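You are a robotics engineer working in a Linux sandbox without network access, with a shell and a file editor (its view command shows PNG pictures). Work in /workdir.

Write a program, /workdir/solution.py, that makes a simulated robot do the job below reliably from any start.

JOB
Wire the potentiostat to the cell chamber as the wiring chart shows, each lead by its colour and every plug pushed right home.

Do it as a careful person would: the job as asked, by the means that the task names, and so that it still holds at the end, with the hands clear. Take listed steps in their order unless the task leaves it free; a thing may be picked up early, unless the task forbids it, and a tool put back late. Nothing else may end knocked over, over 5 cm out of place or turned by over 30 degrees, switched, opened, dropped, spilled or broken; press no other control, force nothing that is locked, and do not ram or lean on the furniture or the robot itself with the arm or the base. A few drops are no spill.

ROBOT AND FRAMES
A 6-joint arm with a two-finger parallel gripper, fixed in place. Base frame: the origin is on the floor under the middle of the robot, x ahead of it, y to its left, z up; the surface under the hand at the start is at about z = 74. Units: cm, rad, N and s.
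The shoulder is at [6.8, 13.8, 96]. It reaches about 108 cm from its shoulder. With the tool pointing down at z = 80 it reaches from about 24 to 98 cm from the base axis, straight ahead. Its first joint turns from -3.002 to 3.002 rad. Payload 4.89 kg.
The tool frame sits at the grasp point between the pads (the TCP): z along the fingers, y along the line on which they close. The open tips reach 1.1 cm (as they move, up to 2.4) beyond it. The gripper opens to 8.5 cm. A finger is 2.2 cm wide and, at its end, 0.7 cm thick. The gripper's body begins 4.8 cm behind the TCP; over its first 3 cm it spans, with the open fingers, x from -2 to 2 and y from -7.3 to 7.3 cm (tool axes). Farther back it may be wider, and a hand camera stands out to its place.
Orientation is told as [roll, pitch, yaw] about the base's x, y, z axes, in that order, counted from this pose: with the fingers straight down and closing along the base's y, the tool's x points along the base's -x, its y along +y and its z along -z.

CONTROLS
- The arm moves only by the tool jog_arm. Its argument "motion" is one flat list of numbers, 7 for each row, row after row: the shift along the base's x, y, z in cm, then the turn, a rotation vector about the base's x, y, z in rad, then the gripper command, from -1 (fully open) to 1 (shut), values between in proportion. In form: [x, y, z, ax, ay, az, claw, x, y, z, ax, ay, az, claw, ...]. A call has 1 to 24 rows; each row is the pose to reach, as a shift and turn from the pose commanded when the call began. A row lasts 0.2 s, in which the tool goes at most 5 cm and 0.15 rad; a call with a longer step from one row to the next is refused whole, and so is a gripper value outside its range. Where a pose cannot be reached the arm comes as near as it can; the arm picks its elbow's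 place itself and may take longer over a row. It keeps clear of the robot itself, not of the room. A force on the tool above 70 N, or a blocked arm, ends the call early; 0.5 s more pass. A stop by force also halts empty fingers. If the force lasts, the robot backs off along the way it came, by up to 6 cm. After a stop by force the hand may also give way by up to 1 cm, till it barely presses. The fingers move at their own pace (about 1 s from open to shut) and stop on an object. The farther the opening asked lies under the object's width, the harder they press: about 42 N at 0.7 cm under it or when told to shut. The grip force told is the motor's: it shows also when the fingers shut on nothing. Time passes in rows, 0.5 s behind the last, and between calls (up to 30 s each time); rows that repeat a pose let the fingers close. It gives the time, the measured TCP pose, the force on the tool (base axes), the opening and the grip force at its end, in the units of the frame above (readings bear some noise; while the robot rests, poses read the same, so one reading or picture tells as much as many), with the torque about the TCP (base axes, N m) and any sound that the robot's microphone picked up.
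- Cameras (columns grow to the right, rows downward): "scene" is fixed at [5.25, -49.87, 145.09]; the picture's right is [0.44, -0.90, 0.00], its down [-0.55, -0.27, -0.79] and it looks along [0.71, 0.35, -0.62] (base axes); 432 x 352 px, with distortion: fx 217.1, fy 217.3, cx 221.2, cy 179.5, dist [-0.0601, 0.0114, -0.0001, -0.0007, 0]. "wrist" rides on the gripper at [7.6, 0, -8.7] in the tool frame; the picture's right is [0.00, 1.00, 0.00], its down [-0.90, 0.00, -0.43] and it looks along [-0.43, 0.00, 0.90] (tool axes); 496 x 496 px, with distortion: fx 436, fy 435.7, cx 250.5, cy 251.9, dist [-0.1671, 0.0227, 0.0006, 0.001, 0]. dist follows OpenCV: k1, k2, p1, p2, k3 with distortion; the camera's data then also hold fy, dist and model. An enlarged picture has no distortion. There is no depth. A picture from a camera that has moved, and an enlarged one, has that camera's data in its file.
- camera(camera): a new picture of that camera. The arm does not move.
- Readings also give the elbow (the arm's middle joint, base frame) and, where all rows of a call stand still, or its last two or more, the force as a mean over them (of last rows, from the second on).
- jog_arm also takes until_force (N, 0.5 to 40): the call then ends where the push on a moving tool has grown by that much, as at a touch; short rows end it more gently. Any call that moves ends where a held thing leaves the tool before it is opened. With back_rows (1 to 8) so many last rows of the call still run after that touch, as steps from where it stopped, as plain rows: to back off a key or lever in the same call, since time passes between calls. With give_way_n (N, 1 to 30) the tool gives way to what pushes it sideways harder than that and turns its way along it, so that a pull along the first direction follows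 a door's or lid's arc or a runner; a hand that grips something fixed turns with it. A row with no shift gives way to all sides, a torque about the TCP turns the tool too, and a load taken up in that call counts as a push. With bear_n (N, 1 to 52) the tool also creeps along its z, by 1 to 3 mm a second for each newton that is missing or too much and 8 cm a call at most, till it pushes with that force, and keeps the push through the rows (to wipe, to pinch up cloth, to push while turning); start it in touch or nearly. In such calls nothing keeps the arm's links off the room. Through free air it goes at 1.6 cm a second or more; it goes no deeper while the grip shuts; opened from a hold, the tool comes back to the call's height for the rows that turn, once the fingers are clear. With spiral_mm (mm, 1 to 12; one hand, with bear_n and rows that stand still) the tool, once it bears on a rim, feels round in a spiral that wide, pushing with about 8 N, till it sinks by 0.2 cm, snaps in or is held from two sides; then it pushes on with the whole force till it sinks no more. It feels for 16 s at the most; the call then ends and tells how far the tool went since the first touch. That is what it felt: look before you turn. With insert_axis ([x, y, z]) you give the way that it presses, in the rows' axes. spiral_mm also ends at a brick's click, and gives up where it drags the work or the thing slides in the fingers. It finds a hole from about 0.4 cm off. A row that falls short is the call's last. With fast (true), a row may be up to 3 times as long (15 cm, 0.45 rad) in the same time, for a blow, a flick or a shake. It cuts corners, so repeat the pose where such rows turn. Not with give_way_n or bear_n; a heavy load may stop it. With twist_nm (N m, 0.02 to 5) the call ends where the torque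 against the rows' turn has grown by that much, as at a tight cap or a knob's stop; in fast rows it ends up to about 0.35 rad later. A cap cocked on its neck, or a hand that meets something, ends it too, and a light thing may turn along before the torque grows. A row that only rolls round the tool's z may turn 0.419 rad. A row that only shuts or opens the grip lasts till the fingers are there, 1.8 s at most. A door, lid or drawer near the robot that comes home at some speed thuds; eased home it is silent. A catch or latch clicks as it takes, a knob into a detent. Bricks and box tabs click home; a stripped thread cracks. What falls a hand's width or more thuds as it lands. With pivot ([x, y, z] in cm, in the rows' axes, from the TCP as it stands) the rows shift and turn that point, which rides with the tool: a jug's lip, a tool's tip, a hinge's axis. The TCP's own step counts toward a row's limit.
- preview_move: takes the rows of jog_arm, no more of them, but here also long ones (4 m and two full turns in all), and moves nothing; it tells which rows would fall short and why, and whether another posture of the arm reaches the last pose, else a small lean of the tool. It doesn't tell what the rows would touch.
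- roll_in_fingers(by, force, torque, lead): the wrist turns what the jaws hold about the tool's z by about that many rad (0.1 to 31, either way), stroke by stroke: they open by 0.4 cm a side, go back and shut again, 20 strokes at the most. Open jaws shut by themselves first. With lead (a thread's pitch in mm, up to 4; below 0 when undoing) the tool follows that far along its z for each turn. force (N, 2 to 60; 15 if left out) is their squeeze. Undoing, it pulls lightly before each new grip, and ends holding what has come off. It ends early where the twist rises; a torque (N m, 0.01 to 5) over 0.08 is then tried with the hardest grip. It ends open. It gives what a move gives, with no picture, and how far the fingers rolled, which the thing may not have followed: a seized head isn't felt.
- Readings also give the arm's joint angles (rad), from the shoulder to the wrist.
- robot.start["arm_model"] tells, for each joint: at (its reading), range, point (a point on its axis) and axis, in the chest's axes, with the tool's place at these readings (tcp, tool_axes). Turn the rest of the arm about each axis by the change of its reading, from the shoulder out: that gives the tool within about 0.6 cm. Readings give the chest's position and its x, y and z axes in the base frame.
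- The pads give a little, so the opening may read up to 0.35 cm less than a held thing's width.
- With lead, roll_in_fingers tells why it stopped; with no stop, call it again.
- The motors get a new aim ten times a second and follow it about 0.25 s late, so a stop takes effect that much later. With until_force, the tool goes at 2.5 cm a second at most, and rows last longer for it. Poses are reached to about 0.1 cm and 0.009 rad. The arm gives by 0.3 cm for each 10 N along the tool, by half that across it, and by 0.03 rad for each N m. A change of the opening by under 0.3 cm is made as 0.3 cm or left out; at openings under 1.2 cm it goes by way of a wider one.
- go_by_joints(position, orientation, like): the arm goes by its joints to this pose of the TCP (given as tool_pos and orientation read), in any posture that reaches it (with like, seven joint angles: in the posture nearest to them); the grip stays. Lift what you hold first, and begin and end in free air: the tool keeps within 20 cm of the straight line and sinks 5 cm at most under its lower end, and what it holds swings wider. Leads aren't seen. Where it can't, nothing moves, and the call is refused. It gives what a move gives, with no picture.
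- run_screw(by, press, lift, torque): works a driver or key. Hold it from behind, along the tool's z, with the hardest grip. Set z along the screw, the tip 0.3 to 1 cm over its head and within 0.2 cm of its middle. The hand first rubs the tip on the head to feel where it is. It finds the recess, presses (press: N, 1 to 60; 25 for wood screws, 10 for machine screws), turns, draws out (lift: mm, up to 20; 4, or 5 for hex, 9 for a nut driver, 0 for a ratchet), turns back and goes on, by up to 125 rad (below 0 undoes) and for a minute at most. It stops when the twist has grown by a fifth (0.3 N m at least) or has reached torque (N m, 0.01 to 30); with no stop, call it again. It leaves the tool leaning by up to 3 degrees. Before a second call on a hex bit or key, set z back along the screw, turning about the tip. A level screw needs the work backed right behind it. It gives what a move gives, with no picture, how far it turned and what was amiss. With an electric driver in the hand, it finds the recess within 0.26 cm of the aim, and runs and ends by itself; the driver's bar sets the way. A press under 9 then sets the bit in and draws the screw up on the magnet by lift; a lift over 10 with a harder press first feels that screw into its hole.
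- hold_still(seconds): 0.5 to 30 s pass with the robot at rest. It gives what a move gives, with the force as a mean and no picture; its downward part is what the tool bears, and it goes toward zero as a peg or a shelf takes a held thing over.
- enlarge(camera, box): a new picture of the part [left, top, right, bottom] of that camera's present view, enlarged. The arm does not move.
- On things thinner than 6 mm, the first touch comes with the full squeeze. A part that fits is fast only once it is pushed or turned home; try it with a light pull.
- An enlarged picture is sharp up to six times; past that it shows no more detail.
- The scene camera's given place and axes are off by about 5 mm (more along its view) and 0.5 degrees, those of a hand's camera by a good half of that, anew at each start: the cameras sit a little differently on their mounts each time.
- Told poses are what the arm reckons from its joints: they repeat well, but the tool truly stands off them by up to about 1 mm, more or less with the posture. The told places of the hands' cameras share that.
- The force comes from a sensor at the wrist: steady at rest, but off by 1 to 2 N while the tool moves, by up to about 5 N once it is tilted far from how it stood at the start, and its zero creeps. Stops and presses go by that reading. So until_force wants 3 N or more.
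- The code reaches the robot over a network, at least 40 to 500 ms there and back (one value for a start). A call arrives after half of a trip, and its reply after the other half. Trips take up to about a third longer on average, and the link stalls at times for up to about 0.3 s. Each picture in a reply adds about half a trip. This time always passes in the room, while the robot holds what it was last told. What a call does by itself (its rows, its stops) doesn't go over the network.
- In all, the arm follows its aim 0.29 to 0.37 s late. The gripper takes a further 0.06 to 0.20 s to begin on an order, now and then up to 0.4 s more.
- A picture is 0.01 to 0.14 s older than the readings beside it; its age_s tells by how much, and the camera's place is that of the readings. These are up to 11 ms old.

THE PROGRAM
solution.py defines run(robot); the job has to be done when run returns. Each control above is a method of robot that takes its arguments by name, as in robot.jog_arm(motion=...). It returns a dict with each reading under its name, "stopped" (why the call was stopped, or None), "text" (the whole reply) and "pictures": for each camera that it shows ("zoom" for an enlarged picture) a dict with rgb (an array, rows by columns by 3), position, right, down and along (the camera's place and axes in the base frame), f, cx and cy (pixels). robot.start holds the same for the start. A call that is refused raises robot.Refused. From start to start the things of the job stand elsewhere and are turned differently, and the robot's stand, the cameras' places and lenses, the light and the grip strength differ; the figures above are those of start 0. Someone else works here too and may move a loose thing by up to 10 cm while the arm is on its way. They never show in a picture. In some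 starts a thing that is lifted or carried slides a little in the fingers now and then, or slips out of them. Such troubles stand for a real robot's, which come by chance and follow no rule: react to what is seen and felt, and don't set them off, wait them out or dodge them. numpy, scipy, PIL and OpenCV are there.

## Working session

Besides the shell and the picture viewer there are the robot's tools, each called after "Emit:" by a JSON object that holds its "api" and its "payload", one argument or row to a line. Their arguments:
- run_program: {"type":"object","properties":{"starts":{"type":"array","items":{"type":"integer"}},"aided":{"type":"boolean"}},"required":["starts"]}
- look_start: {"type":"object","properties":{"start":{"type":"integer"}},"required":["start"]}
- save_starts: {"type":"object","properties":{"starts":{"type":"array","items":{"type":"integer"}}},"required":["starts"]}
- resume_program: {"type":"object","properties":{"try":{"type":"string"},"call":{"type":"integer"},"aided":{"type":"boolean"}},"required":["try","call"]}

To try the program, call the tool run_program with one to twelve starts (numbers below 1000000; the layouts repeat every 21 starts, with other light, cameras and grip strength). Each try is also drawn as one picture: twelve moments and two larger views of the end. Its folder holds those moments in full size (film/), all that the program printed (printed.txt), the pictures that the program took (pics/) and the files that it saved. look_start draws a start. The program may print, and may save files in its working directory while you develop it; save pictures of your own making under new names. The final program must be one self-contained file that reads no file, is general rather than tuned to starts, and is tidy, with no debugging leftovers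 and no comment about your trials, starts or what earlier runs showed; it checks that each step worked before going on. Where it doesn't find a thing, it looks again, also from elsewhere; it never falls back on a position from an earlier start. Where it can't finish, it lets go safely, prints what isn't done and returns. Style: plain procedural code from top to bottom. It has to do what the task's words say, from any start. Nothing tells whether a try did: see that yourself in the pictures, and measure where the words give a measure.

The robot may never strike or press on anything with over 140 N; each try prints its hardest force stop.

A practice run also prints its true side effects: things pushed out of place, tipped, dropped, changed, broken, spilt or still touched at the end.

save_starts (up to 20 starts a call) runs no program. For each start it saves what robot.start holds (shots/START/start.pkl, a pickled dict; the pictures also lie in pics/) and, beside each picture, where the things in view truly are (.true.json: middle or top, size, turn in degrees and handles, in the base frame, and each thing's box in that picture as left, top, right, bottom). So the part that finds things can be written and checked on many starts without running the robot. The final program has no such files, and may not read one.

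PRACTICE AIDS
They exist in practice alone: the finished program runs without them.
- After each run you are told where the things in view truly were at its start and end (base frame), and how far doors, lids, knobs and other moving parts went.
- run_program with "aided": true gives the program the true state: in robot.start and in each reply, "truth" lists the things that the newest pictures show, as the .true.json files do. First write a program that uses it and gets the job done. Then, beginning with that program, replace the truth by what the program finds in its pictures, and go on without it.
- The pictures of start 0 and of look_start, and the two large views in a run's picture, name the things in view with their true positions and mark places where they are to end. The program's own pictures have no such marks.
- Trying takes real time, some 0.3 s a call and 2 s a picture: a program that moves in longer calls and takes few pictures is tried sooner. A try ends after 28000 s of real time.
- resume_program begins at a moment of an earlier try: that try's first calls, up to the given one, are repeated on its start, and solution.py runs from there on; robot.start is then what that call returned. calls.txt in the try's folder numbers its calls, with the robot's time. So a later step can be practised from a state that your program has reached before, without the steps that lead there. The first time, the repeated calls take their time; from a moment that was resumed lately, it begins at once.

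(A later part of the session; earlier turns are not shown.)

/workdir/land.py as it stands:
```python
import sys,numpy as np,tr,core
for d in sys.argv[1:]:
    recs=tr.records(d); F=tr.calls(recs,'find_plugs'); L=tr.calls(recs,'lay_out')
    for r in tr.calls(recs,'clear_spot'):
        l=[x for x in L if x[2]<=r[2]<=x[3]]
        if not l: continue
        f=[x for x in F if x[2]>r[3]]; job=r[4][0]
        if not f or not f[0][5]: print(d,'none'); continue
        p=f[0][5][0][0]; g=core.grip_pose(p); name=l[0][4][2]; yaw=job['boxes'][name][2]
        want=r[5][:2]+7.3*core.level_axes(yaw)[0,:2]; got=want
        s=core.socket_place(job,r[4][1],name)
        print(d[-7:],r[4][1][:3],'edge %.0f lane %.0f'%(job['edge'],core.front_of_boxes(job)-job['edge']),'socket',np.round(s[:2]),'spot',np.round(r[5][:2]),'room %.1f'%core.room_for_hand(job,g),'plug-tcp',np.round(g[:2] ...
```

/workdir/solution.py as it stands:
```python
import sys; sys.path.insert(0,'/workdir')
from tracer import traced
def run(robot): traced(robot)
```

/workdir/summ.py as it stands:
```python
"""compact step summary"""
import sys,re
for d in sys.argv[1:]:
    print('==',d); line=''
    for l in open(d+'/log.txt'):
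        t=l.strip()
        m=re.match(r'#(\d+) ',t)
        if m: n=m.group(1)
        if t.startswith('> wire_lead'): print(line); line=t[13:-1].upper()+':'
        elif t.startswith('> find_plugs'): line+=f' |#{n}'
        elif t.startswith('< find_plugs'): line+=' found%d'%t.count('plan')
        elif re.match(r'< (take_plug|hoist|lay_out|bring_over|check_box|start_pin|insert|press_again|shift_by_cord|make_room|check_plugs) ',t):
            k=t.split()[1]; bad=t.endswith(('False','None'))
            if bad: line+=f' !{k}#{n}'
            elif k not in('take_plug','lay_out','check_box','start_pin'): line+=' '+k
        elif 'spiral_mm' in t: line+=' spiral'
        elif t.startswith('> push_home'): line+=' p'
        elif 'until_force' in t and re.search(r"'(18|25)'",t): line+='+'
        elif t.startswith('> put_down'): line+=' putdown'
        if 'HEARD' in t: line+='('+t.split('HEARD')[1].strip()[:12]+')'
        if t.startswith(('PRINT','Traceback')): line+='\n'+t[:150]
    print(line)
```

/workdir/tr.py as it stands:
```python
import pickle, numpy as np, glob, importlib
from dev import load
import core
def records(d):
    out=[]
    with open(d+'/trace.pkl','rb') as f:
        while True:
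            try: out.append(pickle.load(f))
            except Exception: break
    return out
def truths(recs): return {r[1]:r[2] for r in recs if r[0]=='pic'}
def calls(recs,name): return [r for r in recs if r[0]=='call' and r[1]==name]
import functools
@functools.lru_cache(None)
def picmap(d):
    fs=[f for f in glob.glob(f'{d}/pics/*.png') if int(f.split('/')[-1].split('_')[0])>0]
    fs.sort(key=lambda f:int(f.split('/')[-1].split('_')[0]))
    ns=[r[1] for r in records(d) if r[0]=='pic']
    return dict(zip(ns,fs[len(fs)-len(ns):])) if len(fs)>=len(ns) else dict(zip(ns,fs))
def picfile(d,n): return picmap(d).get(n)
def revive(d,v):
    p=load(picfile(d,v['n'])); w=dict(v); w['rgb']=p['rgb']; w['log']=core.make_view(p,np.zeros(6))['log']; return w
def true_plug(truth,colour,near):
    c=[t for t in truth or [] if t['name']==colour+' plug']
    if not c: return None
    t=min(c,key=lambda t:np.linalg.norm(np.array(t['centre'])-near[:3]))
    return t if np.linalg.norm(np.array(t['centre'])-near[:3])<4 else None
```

Emit:
{"api": "run_program", "payload": {
  "starts": [39,81,102,26,29,31,80,36,33,27,67,41],
  "aided": false
}}

```text
start 39: the program ran to its end; ended at 748 s after 340 calls; force stops 0; side effects: none; picture: runs/025_start39/film.png
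truly, at the start (base frame, cm): yellow lead middle [73.8, 57.4, 74.4]; yellow plug middle [59.2, 62.6, 74.6], turned -117.0 degrees; blue lead middle [75.7, 58.4, 74.3]; blue plug middle [60.8, 57.1, 74.6], turned -83.0 degrees; blue plug middle [61.1, 53.0, 74.6], turned -83.0 degrees; red lead middle [78.6, 51.1, 74.4]; red plug middle [64.1, 48.5, 74.6], turned -70.0 degrees; red plug middle [64.3, 43.9, 74.6], turned -69.0 degrees; white lead middle [63.4, -0.4, 74.2]; white plug middle [48.0, -0.2, 74.6], turned -83.0 degrees; white plug middle [48.6, -4.6, 74.6], turned -83.0 degrees; green lead middle [79.3, -23.4, 74.2]; green plug middle [64.3, -20.2, 74.6], turned -94.0 degrees; green plug middle [64.0, -24.6, 74.6], turned -94.0 degrees; cell chamber middle [60.2, 17.6, 77.9], turned -96.0 degrees
truly, at the end (base frame, cm): yellow lead middle [47.4, 16.4, 74.9]; yellow plug middle [52.4, 2.8, 77.0], turned 84.0 degrees; yellow plug middle [67.7, 23.3, 77.0], turned 90.0 degrees; blue lead middle [47.9, 24.8, 75.2]; blue plug middle [53.2, 9.9, 77.0], turned 84.0 degrees; blue plug middle [67.7, 34.1, 77.0], turned 90.0 degrees; red lead middle [47.8, 26.2, 75.0]; red plug middle [53.9, 17.1, 77.0], turned 84.0 degrees; red plug middle [67.7, 26.9, 77.0], turned 90.0 degrees; white lead middle [48.0, 26.1, 75.0]; white plug middle [67.7, 30.5, 77.0], turned 90.0 degrees; white plug middle [53.5, 13.5, 77.0], turned -96.0 degrees; green lead middle [49.7, 23.5, 76.2]; green plug middle [67.7, 37.7, 77.0], turned 90.0 degrees; green plug middle [52.8, 6.4, 77.0], turned 84.0 degrees; cell chamber middle [59.4, 9.3, 77.9], turned -96.0 degrees
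Done: all ten plugs are home.

start 81: the program ran to its end; ended at 787 s after 356 calls; force stops 0; side effects: none; picture: runs/025_start81/film.png
truly, at the start (base frame, cm): yellow lead middle [73.8, 57.4, 74.4]; blue lead middle [75.7, 58.4, 74.3]; red lead middle [78.6, 51.1, 74.4]; red plug middle [64.1, 48.5, 74.6], turned -70.0 degrees; red plug middle [64.3, 43.9, 74.6], turned -69.0 degrees; white lead middle [63.4, -0.4, 74.2]; white plug middle [48.0, -0.2, 74.6], turned -83.0 degrees; white plug middle [48.6, -4.6, 74.6], turned -83.0 degrees; green lead middle [79.3, -23.4, 74.2]; green plug middle [64.3, -20.2, 74.6], turned -94.0 degrees; green plug middle [64.0, -24.6, 74.6], turned -94.0 degrees; cell chamber middle [60.2, 17.6, 77.9], turned -96.0 degrees; potentiostat middle [74.5, 30.5, 77.6], turned -90.0 degrees; wiring chart middle [95.4, 13.3, 90.2], turned -84.0 degrees
truly, at the end (base frame, cm): yellow lead middle [47.4, 16.3, 74.9]; yellow plug middle [52.4, 2.3, 77.0], turned 84.0 degrees; yellow plug middle [67.7, 23.3, 77.0], turned 90.0 degrees; blue lead middle [47.9, 24.6, 75.1]; blue plug middle [53.1, 9.4, 77.0], turned 84.0 degrees; blue plug middle [67.7, 34.1, 77.0], turned 90.0 degrees; red lead middle [47.9, 26.2, 75.0]; red plug middle [53.8, 16.6, 77.0], turned 85.0 degrees; red plug middle [67.7, 26.9, 77.0], turned 90.0 degrees; white lead middle [48.0, 26.4, 75.0]; white plug middle [53.4, 13.0, 77.0], turned 84.0 degrees; white plug middle [67.7, 30.5, 77.0], turned 90.0 degrees; green lead middle [50.2, 23.3, 76.3]; green plug middle [67.8, 37.7, 77.0], turned 90.0 degrees; green plug middle [52.7, 5.8, 77.0], turned 84.0 degrees; cell chamber middle [59.4, 8.8, 77.9], turned -96.0 degrees
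Done: all ten plugs are home.

start 102: the program ran to its end; ended at 968 s after 393 calls; force stops 0; side effects: none; picture: runs/025_start102/film.png
truly, at the start (base frame, cm): yellow lead middle [73.8, 57.4, 74.4]; yellow plug middle [59.2, 62.6, 74.6], turned -117.0 degrees; blue lead middle [75.7, 58.4, 74.3]; blue plug middle [60.8, 57.1, 74.6], turned -83.0 degrees; blue plug middle [61.1, 53.0, 74.6], turned -83.0 degrees; red lead middle [78.6, 51.1, 74.4]; red plug middle [64.1, 48.5, 74.6], turned -70.0 degrees; red plug middle [64.3, 43.9, 74.6], turned -69.0 degrees; white lead middle [63.4, -0.4, 74.2]; white plug middle [48.0, -0.2, 74.6], turned -83.0 degrees; white plug middle [48.6, -4.6, 74.6], turned -83.0 degrees; green lead middle [79.3, -23.4, 74.2]; green plug middle [64.3, -20.2, 74.6], turned -94.0 degrees; green plug middle [64.0, -24.6, 74.6], turned -94.0 degrees; cell chamber middle [60.2, 17.6, 77.9], turned -96.0 degrees; potentiostat middle [74.5, 30.5, 77.6], turned -90.0 degrees
truly, at the end (base frame, cm): yellow lead middle [47.5, 15.6, 75.0]; yellow plug middle [52.3, 1.4, 77.0], turned 83.0 degrees; yellow plug middle [67.8, 23.3, 77.0], turned 90.0 degrees; blue lead middle [50.0, 23.9, 75.6]; blue plug middle [67.8, 34.1, 77.0], turned 90.0 degrees; blue plug middle [53.2, 8.6, 77.0], turned 83.0 degrees; red lead middle [47.8, 25.5, 75.0]; red plug middle [54.0, 15.7, 77.0], turned 83.0 degrees; red plug middle [67.8, 26.9, 77.0], turned 90.0 degrees; white lead middle [48.0, 25.7, 74.9]; white plug middle [53.6, 12.1, 77.0], turned 83.0 degrees; white plug middle [67.8, 30.5, 77.0], turned 90.0 degrees; green lead middle [50.1, 23.1, 76.0]; green plug middle [67.8, 37.7, 77.0], turned 90.0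 degrees; green plug middle [52.8, 5.0, 77.0], turned -172.0 degrees; cell chamber middle [59.4, 7.8, 77.9], turned -97.0 degrees
Done: all ten plugs are home.

start 26: the program ran to its end; ended at 774 s after 353 calls; force stops 0; side effects: none; picture: runs/025_start26/film.png
truly, at the start (base frame, cm): yellow lead middle [79.0, 55.1, 74.2]; yellow plug middle [64.4, 50.2, 74.6], turned -80.0 degrees; blue lead middle [62.2, 48.7, 74.2]; blue plug middle [46.9, 48.4, 74.6], turned -55.0 degrees; blue plug middle [49.5, 44.9, 74.6], turned -55.0 degrees; red lead middle [72.3, 35.6, 74.2]; red plug middle [57.6, 33.2, 74.6], turned -82.0 degrees; red plug middle [58.2, 28.9, 74.6], turned -82.0 degrees; white lead middle [60.1, -14.1, 74.6]; white plug middle [51.9, -4.7, 74.6], turned -66.0 degrees; white plug middle [53.7, -8.7, 74.6], turned -66.0 degrees; green lead middle [62.8, -14.5, 74.2]; green plug middle [47.7, -17.5, 74.6], turned -70.0 degrees; green plug middle [49.2, -21.6, 74.6], turned -70.0 degrees; potentiostat middle [71.1, 20.9, 77.6], turned -86.0 degrees; cell chamber middle [66.7, -2.6, 77.9], turned -106.0 degrees
truly, at the end (base frame, cm): yellow lead middle [54.6, 3.2, 76.0]; yellow plug middle [56.1, -6.1, 77.0], turned 64.0 degrees; yellow plug middle [64.8, 13.3, 77.0], turned 93.0 degrees; blue lead middle [48.9, 16.8, 75.4]; blue plug middle [59.3, 0.3, 77.0], turned 64.0 degrees; blue plug middle [64.1, 24.1, 77.0], turned 94.0 degrees; red lead middle [49.3, 10.2, 75.3]; red plug middle [62.5, 6.8, 77.0], turned 64.0 degrees; red plug middle [64.6, 16.9, 77.0], turned 94.0 degrees; white lead middle [49.8, 9.6, 75.4]; white plug middle [64.4, 20.5, 77.0], turned 94.0 degrees; white plug middle [60.9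, 3.6, 77.0], turned -116.0 degrees; green lead middle [48.4, 15.5, 76.0]; green plug middle [57.8, -2.9, 77.0], turned 46.0 degrees; green plug middle [63.9, 27.7, 77.0], turned 94.0 degrees; cell chamber middle [65.0, -2.4, 77.9], turned -116.0 degrees
Done: all ten plugs are home.

start 29: the program ran to its end; ended at 796 s after 337 calls; force stops 0; side effects: none; picture: runs/025_start29/film.png
truly, at the start (base frame, cm): yellow lead middle [68.7, 40.7, 74.2]; yellow plug middle [57.1, 50.9, 74.6], turned -123.0 degrees; yellow plug middle [54.7, 47.3, 74.6], turned -123.0 degrees; blue lead middle [51.0, 35.1, 74.2]; blue plug middle [39.1, 44.8, 74.6], turned -121.0 degrees; blue plug middle [36.9, 41.0, 74.6], turned -121.0 degrees; red lead middle [70.0, 28.2, 74.2]; red plug middle [54.8, 25.9, 74.6], turned -73.0 degrees; red plug middle [56.0, 21.7, 74.7], turned -72.0 degrees; white lead middle [51.7, -5.9, 74.2]; white plug middle [37.1, -10.7, 74.6], turned -64.0 degrees; white plug middle [39.0, -14.6, 74.6], turned -64.0 degrees; green lead middle [53.6, -30.8, 74.2]; green plug middle [41.8, -21.0, 74.6], turned -122.0 degrees; green plug middle [39.5, -24.7, 74.6], turned -122.0 degrees
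truly, at the end (base frame, cm): yellow lead middle [51.9, -1.9, 77.2]; yellow plug middle [58.0, -13.5, 77.0], turned 85.0 degrees; yellow plug middle [61.7, 11.5, 77.0], turned -99.0 degrees; blue lead middle [48.5, 8.6, 76.3]; blue plug middle [58.5, -6.4, 77.0], turned 85.0 degrees; blue plug middle [63.5, 22.2, 77.0], turned -100.0 degrees; red lead middle [49.7, 10.1, 75.9]; red plug middle [62.3, 15.1, 77.0], turned 80.0 degrees; red plug middle [59.1, 0.8, 77.0], turned 86.0 degrees; white lead middle [47.1, 8.4, 75.1]; white plug middle [58.8, -2.8, 77.0], turned 86.0 degrees; white plug middle [62.9, 18.6, 77.0], turned 80.0 degrees; green lead middle [50.2, 9.6, 75.4]; green plug middle [64.1, 25.7, 77.0], turned 80.0 degrees; green plug middle [58.3, -10.0, 77.0], turned -95.0 degrees; cell chamber middle [64.8, -6.9, 77.9], turned -94.0 degrees
Done: all ten plugs are home.

start 31: the program ran to its end; ended at 778 s after 323 calls; force stops 0; side effects: none; picture: runs/025_start31/film.png
truly, at the start (base frame, cm): yellow lead middle [73.2, 60.0, 74.2]; yellow plug middle [59.0, 65.8, 74.6], turned -104.0 degrees; yellow plug middle [57.9, 61.6, 74.6], turned -104.0 degrees; blue lead middle [63.3, 45.9, 74.2]; blue plug middle [48.3, 49.2, 74.6], turned -94.0 degrees; blue plug middle [47.9, 44.8, 74.6], turned -94.0 degrees; red lead middle [68.0, 30.0, 74.2]; red plug middle [53.3, 34.4, 74.6], turned -98.0 degrees; red plug middle [52.6, 30.0, 74.6], turned -98.0 degrees; white lead middle [62.7, -22.4, 74.2]; white plug middle [48.6, -16.2, 74.6], turned -106.0 degrees; white plug middle [47.5, -20.5, 74.6], turned -105.0 degrees; green lead middle [70.2, -25.2, 74.4]; green plug middle [55.2, -29.3, 74.6], turned -67.0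 degrees; green plug middle [57.6, -33.5, 74.6], turned -68.0 degrees; potentiostat middle [66.7, 20.2, 77.6], turned -79.0 degrees
truly, at the end (base frame, cm): yellow lead middle [47.3, 1.4, 75.0]; yellow plug middle [61.2, 11.5, 77.0], turned 113.0 degrees; yellow plug middle [58.4, -9.9, 77.0], turned 76.0 degrees; blue lead middle [44.9, 7.4, 75.3]; blue plug middle [60.2, -2.9, 77.0], turned 76.0 degrees; blue plug middle [57.0, 21.5, 77.0], turned 113.0 degrees; red lead middle [47.1, 8.0, 75.6]; red plug middle [62.0, 4.0, 77.0], turned 76.0 degrees; red plug middle [59.8, 14.8, 77.0], turned 113.0 degrees; white lead middle [46.5, 8.1, 75.5]; white plug middle [58.4, 18.1, 77.0], turned 113.0 degrees; white plug middle [61.1, 0.5, 77.0], turned 76.0 degrees; green lead middle [44.7, 8.1, 75.5]; green plug middle [59.3, -6.4, 77.0], turned 75.0 degrees; cell chamber middle [66.3, -4.5, 77.9], turned -104.0 degrees; wiring chart middle [87.8, 2.5, 90.2], turned -81.0 degrees
Done: all ten plugs are home.

start 80: the program ran to its end; ended at 935 s after 383 calls; force stops 0; side effects: none; picture: runs/025_start80/film.png
truly, at the start (base frame, cm): yellow lead middle [71.1, 67.8, 74.2]; yellow plug middle [55.7, 67.6, 74.6], turned -97.0 degrees; blue lead middle [56.0, 53.7, 74.2]; blue plug middle [42.9, 61.7, 74.6], turned -114.0 degrees; blue plug middle [41.2, 57.7, 74.6], turned -114.0 degrees; red lead middle [64.6, 43.6, 74.2]; red plug middle [49.5, 46.8, 74.6], turned -94.0 degrees; red plug middle [49.2, 42.4, 74.6], turned -94.0 degrees; white lead middle [68.4, 3.6, 74.2]; white plug middle [53.1, 4.1, 74.6], turned -84.0 degrees; white plug middle [53.5, -0.3, 74.6], turned -84.0 degrees; green lead middle [61.8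, -14.2, 74.2]; green plug middle [48.3, -21.5, 74.6], turned -54.0 degrees; green plug middle [50.9, -25.0, 74.6], turned -54.0 degrees
truly, at the end (base frame, cm): yellow lead middle [63.4, 4.7, 79.7]; yellow plug middle [64.6, 20.5, 77.0], turned 128.0 degrees; yellow plug middle [65.6, -0.8, 77.0], turned 107.0 degrees; blue lead middle [47.9, 12.4, 75.8]; blue plug middle [63.2, 6.1, 77.0], turned 106.0 degrees; blue plug middle [58.1, 29.2, 77.0], turned -53.0 degrees; red lead middle [57.3, 8.9, 75.3]; red plug middle [61.5, 13.1, 77.0], turned 106.0 degrees; red plug middle [62.5, 23.4, 77.0], turned 127.0 degrees; white lead middle [49.0, 15.3, 75.2]; white plug middle [60.3, 26.3, 77.0], turned 127.0 degrees; white plug middle [62.5, 9.6, 77.0], turned 106.0 degrees; green lead middle [48.2, 13.2, 75.3]; green plug middle [64.6, 2.7, 77.0], turned 107.0 degrees; green plug middle [56.0, 32.1, 77.0], turned 127.0 degrees; cell chamber middle [69.6, 7.9, 77.9], turned -74.0 degrees
Done: all ten plugs are home.

start 36: the program ran to its end; ended at 985 s after 389 calls; force stops 0; side effects: none; picture: runs/025_start36/film.png
truly, at the start (base frame, cm): yellow lead middle [57.7, 52.9, 74.5]; yellow plug middle [44.5, 61.0, 74.6], turned -112.0 degrees; yellow plug middle [42.8, 56.8, 74.6], turned -117.0 degrees; blue lead middle [56.0, 56.3, 74.2]; blue plug middle [42.1, 49.8, 74.6], turned -57.0 degrees; blue plug middle [44.4, 46.1, 74.6], turned -61.0 degrees; red lead middle [61.7, 47.5, 74.4]; red plug middle [48.0, 40.6, 74.6], turned -53.0 degrees; red plug middle [50.4, 36.9, 74.6], turned -58.0 degrees; white lead middle [51.4, -23.2, 74.3]; white plug middle [39.3, -13.2, 74.6], turned -123.0 degrees; white plug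 middle [36.3, -19.7, 74.6], turned -111.0 degrees; green lead middle [55.1, -26.2, 74.4]; green plug middle [39.8, -26.1, 74.6], turned -88.0 degrees; green plug middle [40.3, -29.9, 74.6], turned -83.0 degrees; potentiostat middle [67.1, 20.1, 77.6], turned -85.0 degrees
truly, at the end (base frame, cm): yellow lead middle [44.1, 6.4, 75.0]; yellow plug middle [61.1, 12.2, 77.0], turned 96.0 degrees; yellow plug middle [49.5, -8.1, 77.0], turned 64.0 degrees; blue lead middle [44.4, 13.1, 75.7]; blue plug middle [60.0, 23.0, 77.0], turned 96.0 degrees; blue plug middle [52.5, -1.6, 77.0], turned 64.0 degrees; red lead middle [44.5, 14.2, 75.7]; red plug middle [60.7, 15.8, 77.0], turned 96.0 degrees; red plug middle [55.6, 4.9, 77.0], turned -115.0 degrees; white lead middle [43.7, 14.0, 75.8]; white plug middle [60.4, 19.4, 77.0], turned 96.0 degrees; white plug middle [54.1, 1.7, 77.0], turned -115.0 degrees; green lead middle [47.2, 11.8, 76.3]; green plug middle [59.7, 26.6, 77.0], turned -84.0 degrees; green plug middle [51.0, -4.8, 77.0], turned -119.0 degrees; cell chamber middle [58.2, -4.3, 77.9], turned -115.0 degrees
Done: all ten plugs are home.

start 33: the program ran to its end; ended at 820 s after 321 calls; force stops 0; side effects: none; picture: runs/025_start33/film.png
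truly, at the start (base frame, cm): yellow lead middle [61.8, 58.1, 74.2]; blue lead middle [64.6, 39.4, 74.2]; blue plug middle [49.5, 42.2, 74.6], turned -92.0 degrees; blue plug middle [49.3, 37.8, 74.6], turned -92.0 degrees; red lead middle [51.2, 30.6, 74.2]; red plug middle [39.8, 40.8, 74.6], turned -124.0 degrees; red plug middle [37.3, 37.2, 74.6], turned -124.0 degrees; white lead middle [47.8, -19.2, 74.2]; white plug middle [36.2, -9.1, 74.6], turned -123.0 degrees; white plug middle [33.8, -12.8, 74.6], turned -123.0 degrees; green lead middle [64.9, -31.0, 74.3]; green plug middle [52.2, -22.3, 74.6], turned -116.0 degrees; green plug middle [50.2, -26.3, 74.6], turned -116.0 degrees; potentiostat middle [61.7, 25.5, 77.6], turned -94.0 degrees; cell chamber middle [57.4, 1.9, 77.9], turned -116.0 degrees; wiring chart middle [83.9, 27.3, 90.2], turned -91.0 degrees
truly, at the end (base frame, cm): yellow lead middle [39.2, 11.8, 75.0]; yellow plug middle [54.5, 18.7, 77.0], turned 87.0 degrees; yellow plug middle [48.6, -1.7, 77.0], turned 64.0 degrees; blue lead middle [39.9, 19.3, 75.2]; blue plug middle [51.8, 4.7, 77.0], turned 64.0 degrees; blue plug middle [55.2, 29.5, 77.0], turned 87.0 degrees; red lead middle [40.2, 18.7, 75.1]; red plug middle [55.0, 11.2, 77.0], turned 64.0 degrees; red plug middle [54.7, 22.3, 77.0], turned 86.0 degrees; white lead middle [40.6, 19.1, 76.2]; white plug middle [54.9, 25.9, 77.0], turned 86.0 degrees; white plug middle [53.4, 8.0, 77.0], turned -116.0 degrees; green lead middle [40.5, 19.8, 75.4]; green plug middle [50.2, 1.5, 77.0], turned -116.0 degrees; cell chamber middle [57.4, 1.9, 77.9], turned -116.0 degrees; potentiostat middle [61.7, 25.5, 77.6], turned -94.0 degrees
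Done: all ten plugs are home.

start 27: the program ran to its end; ended at 755 s after 339 calls; force stops 0; side effects: none; picture: runs/025_start27/film.png
truly, at the start (base frame, cm): yellow lead middle [68.2, 58.6, 74.2]; yellow plug middle [53.2, 55.0, 74.6], turned -68.0 degrees; yellow plug middle [54.8, 50.9, 74.6], turned -68.0 degrees; blue lead middle [60.7, 42.0, 74.2]; blue plug middle [47.3, 49.4, 74.6], turned -111.0 degrees; blue plug middle [45.7, 45.3, 74.6], turned -111.0 degrees; red lead middle [49.4, 21.6, 74.2]; red plug middle [39.0, 32.9, 74.6], turned -129.0 degrees; red plug middle [36.2, 29.5, 74.6], turned -129.0 degrees; white lead middle [67.7, -23.0, 74.2]; white plug middle [53.7, -16.9, 74.6], turned -107.0 degrees; white plug middle [52.5, -20.8, 74.6], turned -100.0 degrees; green lead middle [51.5, -25.9, 74.2]; green plug middle [36.2, -24.7, 74.6], turned -86.0 degrees; green plug middle [36.5, -29.1, 74.6], turned -86.0 degrees; cell chamber middle [63.6, -1.9, 77.9], turned -94.0 degrees
truly, at the end (base frame, cm): yellow lead middle [46.2, 3.1, 75.0]; yellow plug middle [59.9, 14.4, 77.0], turned 103.0 degrees; yellow plug middle [57.0, -8.7, 77.0], turned 86.0 degrees; blue lead middle [44.0, 10.1, 76.3]; blue plug middle [57.4, -1.6, 77.0], turned 86.0 degrees; blue plug middle [57.5, 24.9, 77.0], turned 105.0 degrees; red lead middle [44.5, 12.1, 75.7]; red plug middle [57.8, 5.6, 77.0], turned 86.0 degrees; red plug middle [59.1, 17.9, 77.0], turned -77.0 degrees; white lead middle [44.9, 12.0, 75.5]; white plug middle [58.3, 21.4, 77.0], turned 103.0 degrees; white plug middle [57.6, 2.0, 77.0], turned 86.0 degrees; green lead middle [45.1, 11.1, 75.7]; green plug middle [56.7, 28.4, 77.0], turned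 103.0 degrees; green plug middle [57.2, -5.2, 77.0], turned -93.0 degrees; cell chamber middle [63.7, -1.9, 77.9], turned -93.0 degrees
Done: all ten plugs are home.

start 67: the program ran to its end; ended at 860 s after 357 calls; force stops 0; side effects: none; picture: runs/025_start67/film.png
truly, at the start (base frame, cm): yellow lead middle [60.5, 60.8, 74.2]; yellow plug middle [47.3, 68.6, 74.6], turned -112.0 degrees; yellow plug middle [45.6, 64.6, 74.6], turned -112.0 degrees; blue lead middle [48.7, 54.0, 74.2]; blue plug middle [35.2, 60.8, 74.6], turned -104.0 degrees; blue plug middle [33.5, 56.8, 74.6], turned -107.0 degrees; red lead middle [48.7, 48.5, 74.4]; red plug middle [33.4, 50.1, 74.6], turned -87.0 degrees; red plug middle [33.7, 45.5, 74.6], turned -83.0 degrees; white lead middle [47.1, -6.7, 74.2]; white plug middle [32.4, -2.4, 74.6], turned -98.0 degrees; green lead middle [62.5, -27.6, 74.2]; potentiostat middle [54.6, 30.9, 77.6], turned -84.0 degrees; wiring chart middle [79.6, 29.0, 90.2], turned -98.0 degrees; cell chamber middle [53.2, 6.0, 77.9], turned -107.0 degrees
truly, at the end (base frame, cm): yellow lead middle [32.9, 12.8, 76.0]; yellow plug middle [45.1, 0.9, 77.0], turned 73.0 degrees; yellow plug middle [48.6, 23.1, 77.0], turned -84.0 degrees; blue lead middle [33.7, 21.0, 75.4]; blue plug middle [47.2, 7.8, 77.0], turned 73.0 degrees; blue plug middle [47.5, 33.9, 77.0], turned 95.0 degrees; red lead middle [34.0, 20.5, 75.1]; red plug middle [49.3, 14.7, 77.0], turned 73.0 degrees; red plug middle [48.2, 26.7, 77.0], turned 95.0 degrees; white lead middle [33.7, 21.3, 75.3]; white plug middle [47.9, 30.3, 77.0], turned 95.0 degrees; white plug middle [48.2, 11.3, 77.0], turned -107.0 degrees; green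 lead middle [34.3, 21.9, 75.4]; green plug middle [46.1, 4.4, 77.0], turned 73.0 degrees; green plug middle [47.2, 37.5, 77.0], turned 96.0 degrees; cell chamber middle [53.2, 6.0, 77.9], turned -107.0 degrees
Done: all ten plugs are home.

start 41: the program ran to its end; ended at 734 s after 321 calls; force stops 0; side effects: none; picture: runs/025_start41/film.png
truly, at the start (base frame, cm): yellow lead middle [59.8, 72.1, 74.2]; yellow plug middle [45.1, 67.3, 74.6], turned -64.0 degrees; yellow plug middle [47.1, 63.4, 74.6], turned -64.0 degrees; blue lead middle [57.3, 59.0, 74.2]; blue plug middle [43.6, 52.1, 74.6], turned -55.0 degrees; blue plug middle [46.1, 48.5, 74.6], turned -55.0 degrees; red lead middle [59.9, 30.0, 74.2]; red plug middle [46.3, 37.2, 74.6], turned -110.0 degrees; red plug middle [44.8, 33.0, 74.6], turned -110.0 degrees; white lead middle [51.1, -12.1, 74.2]; white plug middle [36.3, -7.5, 74.6], turned -98.0 degrees; white plug middle [36.0, -11.9, 74.6], turned -98.0 degrees; green lead middle [60.2, -17.0, 74.3]; green plug middle [47.5, -25.5, 74.6], turned -53.0 degrees; green plug middle [49.4, -27.7, 74.6], turned -49.0 degrees
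truly, at the end (base frame, cm): yellow lead middle [42.6, 8.9, 75.0]; yellow plug middle [55.0, 19.6, 77.0], turned 85.0 degrees; yellow plug middle [54.6, -3.1, 77.0], turned 85.0 degrees; blue lead middle [42.3, 17.0, 75.9]; blue plug middle [55.2, 4.0, 77.0], turned 86.0 degrees; blue plug middle [56.0, 30.3, 77.0], turned -95.0 degrees; red lead middle [40.7, 17.8, 75.0]; red plug middle [55.7, 11.2, 77.0], turned 86.0 degrees; red plug middle [55.3, 23.2, 77.0], turned 84.0 degrees; white lead middle [41.6, 17.8, 75.7]; white plug middle [55.7, 26.7, 77.0], turned 84.0 degrees; white plug middle [55.4, 7.6, 77.0], turned -94.0 degrees; green lead middle [43.9, 18.0, 75.7]; green plug middle [56.4, 33.9, 77.0], turned 85.0 degrees; green plug middle [54.9, 0.5, 77.0], turned -94.0 degrees; cell chamber middle [61.4, 3.6, 77.9], turned -94.0 degrees
Done: all ten plugs are home.
```

```bash
cd /workdir && python3 summ.py runs/025* | cut -c1-330; python3 land.py runs/025*
```

```text
== runs/025_start102
 make_room
YELLOW: |#28 found2 hoist p+(snap) insert |#60 found1 bring_over p+ insert p+(snap) press_again !check_plugs#95
RED: |#95 found2 hoist p+ insert p+(snap) press_again !check_plugs#139 |#139 found1 bring_over p+ insert p+(snap) press_again !check_plugs#174
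WHITE: |#174 found2 hoist p+ insert p+(snap) press_again !check_plugs#219 |#219 found1 bring_over p+(snap) insert
BLUE: |#244 found2 !take_plug#254 putdown make_room |#256 found2 hoist p+(snap) insert |#291 found1 bring_over p+(snap) insert
GREEN: |#316 found2 hoist p+ insert p+(snap) press_again !check_plugs#361 |#361 found1 bring_over p+(snap) insert check_plugs check_plugs
PRINT Done: all ten plugs are home.
== runs/025_start26
 make_room
YELLOW: |#20 found2 hoist p+(snap) insert |#54 found1 bring_over p+(snap) insert
RED: |#79 found2 hoist spiral p+(snap) insert |#114 found1 bring_over p+(snap) insert
WHITE: |#139 found2 hoist p+(snap) insert |#173 found1 bring_over spiral p+ insert p+(snap) press_again !check_plugs#211
BLUE: |#211 found2 hoist p+(snap) insert |#245 found1 bring_over p+(snap) insert
GREEN: |#270 found2 hoist p+(snap) insert |#304 found1 bring_over p+ insert p+ press_again p+(snap) press_again !check_plugs#346 check_plugs check_plugs
PRINT Done: all ten plugs are home.
== runs/025_start27
 make_room
YELLOW: |#20 found2 hoist p+ insert p+(snap) press_again !check_plugs#64 |#64 found1 bring_over p+(snap) insert
RED: |#89 found2 hoist p+(snap) insert |#121 found1 bring_over p+(snap) insert
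WHITE: |#146 found2 hoist p+ insert p+(snap) press_again !check_plugs#190 |#190 found1 bring_over p+(snap) insert
BLUE: |#215 found2 hoist p+(snap) insert |#248 found1 bring_over p+(snap) insert
GREEN: |#273 found2 hoist p+(snap) insert |#307 found1 bring_over p+(snap) insert check_plugs check_plugs
PRINT Done: all ten plugs are home.
== runs/025_start29
 make_room
YELLOW: |#20 found2 hoist p+(snap) insert |#52 found1 bring_over p+(snap) insert
RED: |#77 found2 hoist p+(snap) insert |#113 found1 bring_over p+(snap) insert
WHITE: |#138 found2 hoist p+(snap) insert |#171 found1 bring_over p+(snap) insert
BLUE: |#196 found2 hoist p+(snap) insert |#228 found1 bring_over p+(snap) insert
GREEN: |#253 found2 hoist p+(snap) insert |#288 found1 bring_over p+ insert p+ press_again p+(snap) press_again !check_plugs#330 check_plugs check_plugs
PRINT Done: all ten plugs are home.
== runs/025_start31
 make_room
YELLOW: |#20 found2 hoist p+(snap) insert |#54 found1 bring_over p+(snap) insert
RED: |#79 found2 hoist p+(snap) insert |#115 found1 bring_over p+(snap) insert
WHITE: |#140 found2 hoist p+(snap) insert |#174 found1 bring_over p+(snap) insert
BLUE: |#199 found2 hoist p+(snap) insert |#233 found1 bring_over p+(snap) insert
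GREEN: |#258 found2 hoist p+(snap) insert |#291 found1 bring_over p+(snap) insert check_plugs check_plugs
PRINT Done: all ten plugs are home.
== runs/025_start33
 make_room
YELLOW: |#20 found2 hoist p+(snap) insert |#54 found1 bring_over p+(snap) insert
RED: |#79 found2 hoist p+(snap) insert |#112 found1 bring_over p+(snap) insert
WHITE: |#137 found2 hoist p+(snap) insert |#171 found1 bring_over p+(snap) insert
BLUE: |#196 found2 hoist p+(snap) insert |#230 found1 bring_over p+(snap) insert
GREEN: |#255 found2 hoist p+(snap) insert |#289 found1 bring_over p+(snap) insert check_plugs check_plugs
PRINT Done: all ten plugs are home.
== runs/025_start36
 make_room
YELLOW: |#20 found2 hoist p+(snap) insert |#53 found1 bring_over p+ insert p+(snap) press_again !check_plugs#88
RED: |#88 found2 hoist p+(snap) insert |#121 found1 bring_over p+ insert p+(snap) press_again !check_plugs#156
WHITE: |#156 found2 hoist p+ insert p+(snap) press_again !check_plugs#201 |#201 found1 bring_over p+(snap) insert
BLUE: |#226 found2 hoist p+(snap) insert |#260 found1 bring_over p+(snap) insert
GREEN: |#285 found2 hoist spiral p+ insert p+(snap) press_again !check_plugs#330 |#330 found1 bring_over !check_box#351 !insert#351 putdown make_room |#357 found1 bring_over p+(snap) insert check_plugs check_plugs
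PRINT Done: all ten plugs are home.
== runs/025_start39
 make_room
YELLOW: |#28 found2 hoist p+(snap) insert |#60 found1 bring_over p+(snap) insert
RED: |#85 found2 hoist p+(snap) insert |#119 found1 bring_over p+ insert p+(snap) press_again !check_plugs#154
WHITE: |#154 found2 hoist p+(snap) insert |#189 found1 bring_over p+(snap) insert
BLUE: |#214 found2 hoist p+(snap) insert |#248 found1 bring_over p+(snap) insert
GREEN: |#273 found2 hoist p+(snap) insert |#308 found1 bring_over p+(snap) insert check_plugs check_plugs
PRINT Done: all ten plugs are home.
== runs/025_start41
 make_room
YELLOW: |#20 found2 hoist p+(snap) insert |#54 found1 bring_over p+(snap) insert
RED: |#79 found2 hoist p+(snap) insert |#113 found1 bring_over p+(snap) insert
WHITE: |#138 found2 hoist p+(snap) insert |#172 found1 bring_over p+(snap) insert
BLUE: |#197 found2 hoist p+(snap) insert |#231 found1 bring_over p+(snap) insert
GREEN: |#256 found2 hoist p+(snap) insert |#289 found1 bring_over p+(snap) insert check_plugs check_plugs
PRINT Done: all ten plugs are home.
== runs/025_start67
 make_room
YELLOW: |#20 found2 hoist p+ insert p+(snap) press_again !check_plugs#65 |#65 found1 bring_over p+(snap) insert
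RED: |#90 found2 hoist p+(snap) insert |#124 found1 bring_over p+(snap) insert
WHITE: |#149 found2 hoist p+ insert p+(snap) press_again !check_plugs#194 |#194 found1 bring_over p+(snap) insert
BLUE: |#219 found2 hoist p+(snap) insert |#253 found1 bring_over p+(snap) insert
GREEN: |#278 found2 hoist p+ insert p+(snap) press_again !check_plugs#323 |#323 found1 bring_over p+(snap) insert check_plugs check_plugs
PRINT Done: all ten plugs are home.
== runs/025_start80
 make_room
YELLOW: |#20 found2 hoist p+(snap) insert |#54 found1 bring_over p+(snap) insert
RED: |#79 found2 hoist p+ insert p+(snap) press_again !check_plugs#123 |#123 found1 bring_over p+(snap) insert
WHITE: |#148 found2 !hoist#162 putdown !make_room#171 |#171 found2 hoist p+ insert p+(snap) press_again !check_plugs#214 |#214 found1 bring_over p+(snap) insert
BLUE: |#241 found2 hoist p+ insert p+ press_again p+(snap) press_again !check_plugs#293 |#293 found1 bring_over p+(snap) insert
GREEN: |#318 found2 hoist p+(snap) insert |#351 found1 bring_over p+(snap) insert check_plugs check_plugs
PRINT Done: all ten plugs are home.
== runs/025_start81
 make_room
YELLOW: |#34 found2 hoist p+(snap) insert |#66 found1 bring_over p+(snap) insert
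RED: |#91 found2 hoist p+ insert p+(snap) press_again !check_plugs#135 |#135 found1 bring_over p+(snap) insert
WHITE: |#160 found2 hoist p+(snap) insert |#195 found1 bring_over p+(snap) insert
BLUE: |#220 found2 hoist p+(snap) insert |#254 found1 bring_over p+ insert p+(snap) press_again !check_plugs#289
GREEN: |#289 found2 hoist p+(snap) insert |#324 found1 bring_over p+(snap) insert check_plugs check_plugs
PRINT Done: all ten plugs are home.
tart102 yel edge 41 lane 12 socket [53.  1.] spot [54. 33.] room 3.2 plug-tcp [-11.9  -6.3] from edge 8.3 yaw 0.4
tart102 red edge 41 lane 12 socket [54. 15.] spot [50. 44.] room 15.1 plug-tcp [-10.3  -3.9] from edge 6.0 yaw 0.9
tart102 whi edge 41 lane 12 socket [69. 30.] spot [ 49. -12.] room 3.9 plug-tcp [-8.1  4.9] from edge 7.2 yaw -1.9
tart102 blu edge 41 lane 12 socket [54.  8.] spot [53. 40.] room 12.3 plug-tcp [-12.5  -3.4] from edge 6.8 yaw 1.1
tart102 gre edge 41 lane 12 socket [69. 38.] spot [ 49. -12.] room 0.7 plug-tcp [-9.1  8.9] from edge 6.2 yaw -1.3
start26 yel edge 40 lane 18 socket [60. -8.] spot [51. 24.] room 8.9 plug-tcp [-7.3 -3.4] from edge 10.7 yaw 0.8
start26 red edge 40 lane 18 socket [63.  6.] spot [51. 38.] room 8.8 plug-tcp [-8.5 -5.6] from edge 9.5 yaw 1.0
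start26 whi edge 40 lane 18 socket [65. 21.] spot [48. -8.] room 3.1 plug-tcp [-5.   1.2] from edge 10.3 yaw 2.9
start26 blu edge 40 lane 18 socket [61. -1.] spot [51. 31.] room 6.0 plug-tcp [-6.2 -1.1] from edge 11.8 yaw 1.4
start26 gre edge 40 lane 18 socket [65. 28.] spot [48. -6.] room 5.8 plug-tcp [-6.1  6.3] from edge 9.2 yaw -0.4
start27 yel edge 31 lane 26 socket [58. -9.] spot [39. 18.] room 11.5 plug-tcp [-6.3  1.8] from edge 9.5 yaw 1.6
start27 red edge 31 lane 26 socket [59.  6.] spot [43. 38.] room 8.7 plug-tcp [-8.5 -5.2] from edge 10.8 yaw 1.5
start27 whi edge 31 lane 26 socket [59. 21.] spot [ 43. -11.] room 8.4 plug-tcp [-9.   2.8] from edge 10.5 yaw -1.7
start27 blu edge 31 lane 26 socket [58. -2.] spot [43. 30.] room 8.2 plug-tcp [-7.3 -6. ] from edge 12.0 yaw 1.6
start27 gre edge 31 lane 26 socket [57. 29.] spot [40. -6.] room 7.3 plug-tcp [-7.   2.3] from edge 9.7 yaw -1.2
start29 yel edge 31 lane 27 socket [ 59. -14.] spot [46. 18.] room 10.5 plug-tcp [-8.1 -4.9] from edge 13.5 yaw 1.4
start29 red edge 31 lane 27 socket [60.  1.] spot [44. 30.] room 12.5 plug-tcp [-6.8 -5.7] from edge 13.5 yaw 2.6
start29 whi edge 31 lane 27 socket [64. 18.] spot [ 44. -14.] room 7.9 plug-tcp [-7.   4.2] from edge 12.8 yaw -1.4
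start29 blu edge 31 lane 27 socket [59. -6.] spot [45. 27.] room 13.2 plug-tcp [-8.4 -4.6] from edge 12.7 yaw 1.3
start29 gre edge 31 lane 27 socket [65. 26.] spot [ 40. -12.] room 7.8 plug-tcp [-3.2  7. ] from edge 13.2 yaw -1.1
start31 yel edge 36 lane 22 socket [ 59. -10.] spot [46. 22.] room 11.0 plug-tcp [-9.9 -0.8] from edge 7.6 yaw 1.5
start31 red edge 36 lane 22 socket [63.  4.] spot [46. 36.] room 4.0 plug-tcp [-2.5 -6.6] from edge 15.0 yaw -0.3
start31 whi edge 36 lane 19 socket [59. 18.] spot [ 46. -14.] room 8.4 plug-tcp [-9.8  0.3] from edge 7.1 yaw -1.4
start31 blu edge 36 lane 19 socket [61. -3.] spot [44. 29.] room 4.3 plug-tcp [-5.5 -3. ] from edge 9.8 yaw 1.4
start31 gre edge 36 lane 19 socket [56. 25.] spot [44. -9.] room 8.4 plug-tcp [-6.3  1.5] from edge 8.7 yaw -1.1
start33 yel edge 26 lane 22 socket [49. -2.] spot [39. 28.] room 11.8 plug-tcp [-9.3  2.4] from edge 9.9 yaw 1.4
start33 red edge 26 lane 22 socket [56. 11.] spot [40. 43.] room 9.2 plug-tcp [-4.9 -1. ] from edge 15.0 yaw 1.3
start33 whi edge 26 lane 22 socket [56. 26.] spot [37. -7.] room 2.9 plug-tcp [-7.8  5. ] from edge 9.8 yaw -1.6
start33 blu edge 26 lane 22 socket [52.  4.] spot [40. 36.] room 8.1 plug-tcp [-5.3 -1.4] from edge 14.6 yaw 1.4
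start33 gre edge 26 lane 22 socket [56. 33.] spot [37. -1.] room 4.8 plug-tcp [-6.5  3.7] from edge 11.8 yaw -1.4
start36 yel edge 31 lane 18 socket [50. -8.] spot [45. 24.] room 12.7 plug-tcp [-9.8 -0.2] from edge 10.6 yaw 1.2
start36 red edge 31 lane 18 socket [56.  5.] spot [45. 37.] room 8.5 plug-tcp [-5.5 -2.2] from edge 14.8 yaw 1.3
start36 whi edge 31 lane 18 socket [61. 19.] spot [ 39. -13.] room 3.9 plug-tcp [-7.5  2.2] from edge 7.8 yaw -1.7
start36 blu edge 31 lane 18 socket [53. -2.] spot [45. 30.] room 10.8 plug-tcp [-8.5 -0.4] from edge 11.9 yaw 1.5
start36 gre edge 31 lane 18 socket [60. 27.] spot [39. -5.] room 6.1 plug-tcp [-6.6  4.7] from edge 8.7 yaw -1.8
start39 yel edge 41 lane 12 socket [53.  3.] spot [54. 35.] room 2.2 plug-tcp [-11.2  -8. ] from edge 9.1 yaw 0.2
start39 red edge 41 lane 12 socket [55. 17.] spot [49. 45.] room 14.7 plug-tcp [-10.4  -4. ] from edge 4.9 yaw 0.9
start39 whi edge 41 lane 12 socket [68. 31.] spot [ 49. -10.] room 2.2 plug-tcp [-8.2  6.6] from edge 7.1 yaw -1.7
start39 blu edge 41 lane 12 socket [54. 10.] spot [52. 41.] room 11.4 plug-tcp [-10.   -4.4] from edge 8.4 yaw 1.1
start39 gre edge 41 lane 12 socket [68. 38.] spot [ 49. -10.] room 0.5 plug-tcp [-8.3  7.5] from edge 7.0 yaw -1.2
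start41 yel edge 26 lane 29 socket [55. -3.] spot [39. 28.] room 10.5 plug-tcp [-9.9 -4. ] from edge 10.6 yaw 1.6
start41 red edge 26 lane 29 socket [56. 11.] spot [40. 43.] room 10.2 plug-tcp [-5.7 -4.9] from edge 15.1 yaw 1.2
start41 whi edge 26 lane 29 socket [56. 27.] spot [40. -5.] room 5.7 plug-tcp [-7.9  4.8] from edge 12.8 yaw -1.6
start41 blu edge 26 lane 29 socket [56.  4.] spot [40. 36.] room 9.9 plug-tcp [-7.1 -5.2] from edge 13.8 yaw 1.5
start41 gre edge 26 lane 29 socket [57. 34.] spot [37. -1.] room 5.5 plug-tcp [-5.9  2.6] from edge 12.6 yaw -1.5
start67 yel edge 26 lane 19 socket [46.  1.] spot [36. 33.] room 7.9 plug-tcp [-7.9 -1.9] from edge 8.6 yaw 1.3
start67 red edge 26 lane 19 socket [50. 15.] spot [36. 47.] room 4.7 plug-tcp [-6. -2.] from edge 10.6 yaw 1.3
start67 whi edge 26 lane 19 socket [49. 30.] spot [36. -9.] room 2.0 plug-tcp [-8.2  6. ] from edge 9.0 yaw -1.3
start67 blu edge 26 lane 19 socket [48.  8.] spot [36. 40.] room 5.4 plug-tcp [-7.  -2.3] from edge 9.6 yaw 1.3
start67 gre edge 26 lane 19 socket [48. 37.] spot [36. -9.] room 2.2 plug-tcp [-7.   5.8] from edge 10.3 yaw -1.4
start80 yel edge 31 lane 28 socket [62.  1.] spot [44. 33.] room 13.2 plug-tcp [-9.  -4.4] from edge 11.3 yaw 1.6
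start80 red edge 31 lane 28 socket [61. 16.] spot [44. 48.] room 9.8 plug-tcp [-6.2 -6.8] from edge 14.1 yaw 0.1
start80 whi edge 31 lane 25 socket [60. 30.] spot [45. -2.] room 9.4 plug-tcp [-6.2  4.1] from edge 14.5 yaw -1.4
start80 blu edge 31 lane 24 socket [64.  6.] spot [42. 38.] room 5.7 plug-tcp [-5.9 -8.9] from edge 12.1 yaw 1.7
start80 gre edge 31 lane 24 socket [57. 32.] spot [45. -1.] room 11.9 plug-tcp [-5.6 -2.9] from edge 14.4 yaw -1.3
start81 yel edge 40 lane 13 socket [53.  2.] spot [53. 34.] room 3.7 plug-tcp [-10.9  -4.7] from edge 9.6 yaw 0.7
start81 red edge 40 lane 13 socket [55. 16.] spot [49. 44.] room 15.5 plug-tcp [-10.8  -3. ] from edge 5.7 yaw 0.9
start81 whi edge 40 lane 13 socket [69. 31.] spot [ 48. -10.] room 1.8 plug-tcp [-8.3  6.3] from edge 7.0 yaw -1.6
start81 blu edge 40 lane 13 socket [54.  9.] spot [52. 41.] room 10.6 plug-tcp [-10.8  -5.2] from edge 8.3 yaw 1.0
start81 gre edge 40 lane 13 socket [69. 38.] spot [ 48. -10.] room 0.4 plug-tcp [-8.   8.1] from edge 7.3 yaw -1.3
```

```bash
cd /workdir && diff runs/017_start42/core_used.py tmp/src_v18/../../runs/018_start60/solution.py; python3 summ.py runs/017* | grep -o "p+ insert" | wc -l; python3 summ.py runs/025* | grep -o "p+ insert" | wc -l; cat aim.py; cat tmp/tilts.py
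```

```text
719c719
<     return read_plan(plan, cords, poses, np.linspace(-1.2, 1.2, 9), np.r_[-2:-0.9:0.25, 1:2.1:0.25])
---
>     return read_plan(plan, cords, poses, np.linspace(-1.2, 1.2, 9), np.r_[-2:-1.2:0.25, 1.25:2.1:0.25])
756a757,758
>     asides = np.outer([0, -0.45, 0.45], level_axes(pose[5])[1])
>     pose[:3] += asides[np.argmin(clutter(plan, pose[[0, 1, 5]] + asides) + [0, 0.08, 0.08])]
912c914
<     pose = np.array([0, 0, 0, 0, held[4] - 0.004, yaw])
---
>     pose = np.array([0, 0, 0, 0, held[4], yaw])
1075,1076c1077,1078
< def run(robot):
<     job = begin(robot)
---
> def wire_up(job):
>     """Does the job, going over it again while something is amiss; gives what is still not done."""
1078,1080c1080
<         rise_to(job, OVERVIEW)
<         print('Not done: no lead is plugged in, as the two panels were not found and free.')
<         return
---
>         return ['no lead is plugged in, as the two panels were not found with room before them']
1084,1085c1084,1086
<         unsure = [name for name in LABELS if not check_plugs(job, name)]
<         missing = [f'{colour} at the {name}' for colour in CHART for name in LABELS
---
>         undone = [f'not every plug at the {name} was seen to be right home' for name in LABELS
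>                   if not check_plugs(job, name)]
>         undone += [f'the {colour} lead is not in the {name}' for colour in CHART for name in LABELS
1087c1088
<         if not (unsure or missing):
---
>         if not undone:
1088a1090,1099
>     return undone
> 
> 
> def run(robot):
>     job = begin(robot)
>     try:
>         undone = wire_up(job)
>     except robot.Refused as refusal:
>         undone = [f'only {len(job["seated"])} of the ten plugs are in, as a call was refused: {refusal}']
>         put_down(job, next(iter(CHART)))
1090,1095c1101
<     if missing:
<         print('Not plugged in:', ', '.join(missing))
<     if unsure:
<         print('Not every plug was seen to be right home at:', ', '.join(unsure))
<     if not (unsure or missing):
<         print('Done: all ten plugs are home.')
---
>     print('Not done: ' + '; '.join(undone) if undone else 'Done: all ten plugs are home.')
6
23
import sys,re,numpy as np,tr,core
for d in sys.argv[1:]:
    recs=tr.records(d); poses={}
    for l in open(d+'/log.txt'):
        m=re.match(r"\s*#(\d+) t\d+ \S+ (\{.*?\})? *(\[.*?\]) (\[.*?\]) F(\[.*?\])",l)
        if m: poses[int(m.group(1))]=(np.r_[eval(m.group(3)),eval(m.group(4))],m.group(2) or '','snap' in l,eval(m.group(5)))
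    adj=tr.calls(recs,'adjust'); print('==',d,np.round(adj[0][5][0],3) if adj else '')
    sp={r[3]:r for r in tr.calls(recs,'sight_pin')}
    ins=tr.calls(recs,'insert')
    for r in tr.calls(recs,'start_pin'):
        _,held,socket,yaw=r[4][:4]; A=core.level_axes(yaw); s=sp[r[2]]; end=[i for i in ins if i[2]<=r[2]<=i[3]][0][3]
        out=f"{s[4][1][:3]} {s[4][2][:3]} prior {s[4][3][2]:.2f} held {held[0]:.2f} {held[1]:+.2f} {held[2]:.2f} y{held[3]:+.3f} r{held[4]:+.3f} |"
        for n in range(r[2]+3,end+1):
            if n in poses and poses[n][1]:
                p=poses[n][0]; e=A@(core.pin_tip(p,held)-socket); k=re.findall(r"'([\d.]+)'",poses[n][1])[0]
                out+=f" {k}:({e[0]:.2f} {e[1]:+.2f} {e[2]:+.2f}){'*' if poses[n][2] else ''}"
        print(out[:210])
import sys; sys.path.insert(0,'/workdir')
import tr,core,numpy as np,re
from scipy.spatial.transform import Rotation
rows=[]
for d in sys.argv[1:]:
    recs=tr.records(d); T=tr.truths(recs); fits=tr.calls(recs,'fit_plug'); L=open(d+'/log.txt').read()
    snaps=[int(m) for m in re.findall(r'#(\d+) [^\n]*HEARD snap',L)]; ins=tr.calls(recs,'insert')
    for s in tr.calls(recs,'sight_pin'):
        if s[5] is None: continue
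        F=[x for x in fits if s[2]<x[2]<=s[3]]; v=F[0][4][0][0]; end=[i for i in ins if i[2]<=s[2]<=i[3]][0][3]
        pose=np.r_[v['tcp'],Rotation.from_matrix(v['tool']*[-1,1,-1]).as_euler('xyz')]
        p=core.plug_in_hand(pose,s[5][0]); t=tr.true_plug(T[v['n']],s[4][1],p)
        ok=any(s[3]<n<=end for n in snaps); e=p[4]-np.radians(t['tilt']-90); rows.append((e,ok,s[5][0][4]))
        if not ok: print(d[-2:],s[3],s[4][1][:3],s[4][2][:3],'held',np.round(s[5][0],3),'rise err %+.3f'%e)
R=np.array(rows); print(len(R),'ok err mean %.3f std %.3f'%(R[R[:,1]>0,0].mean(),R[R[:,1]>0,0].std()),np.round(np.percentile(R[R[:,1]>0,0],[0,5,95,100]),3))
```

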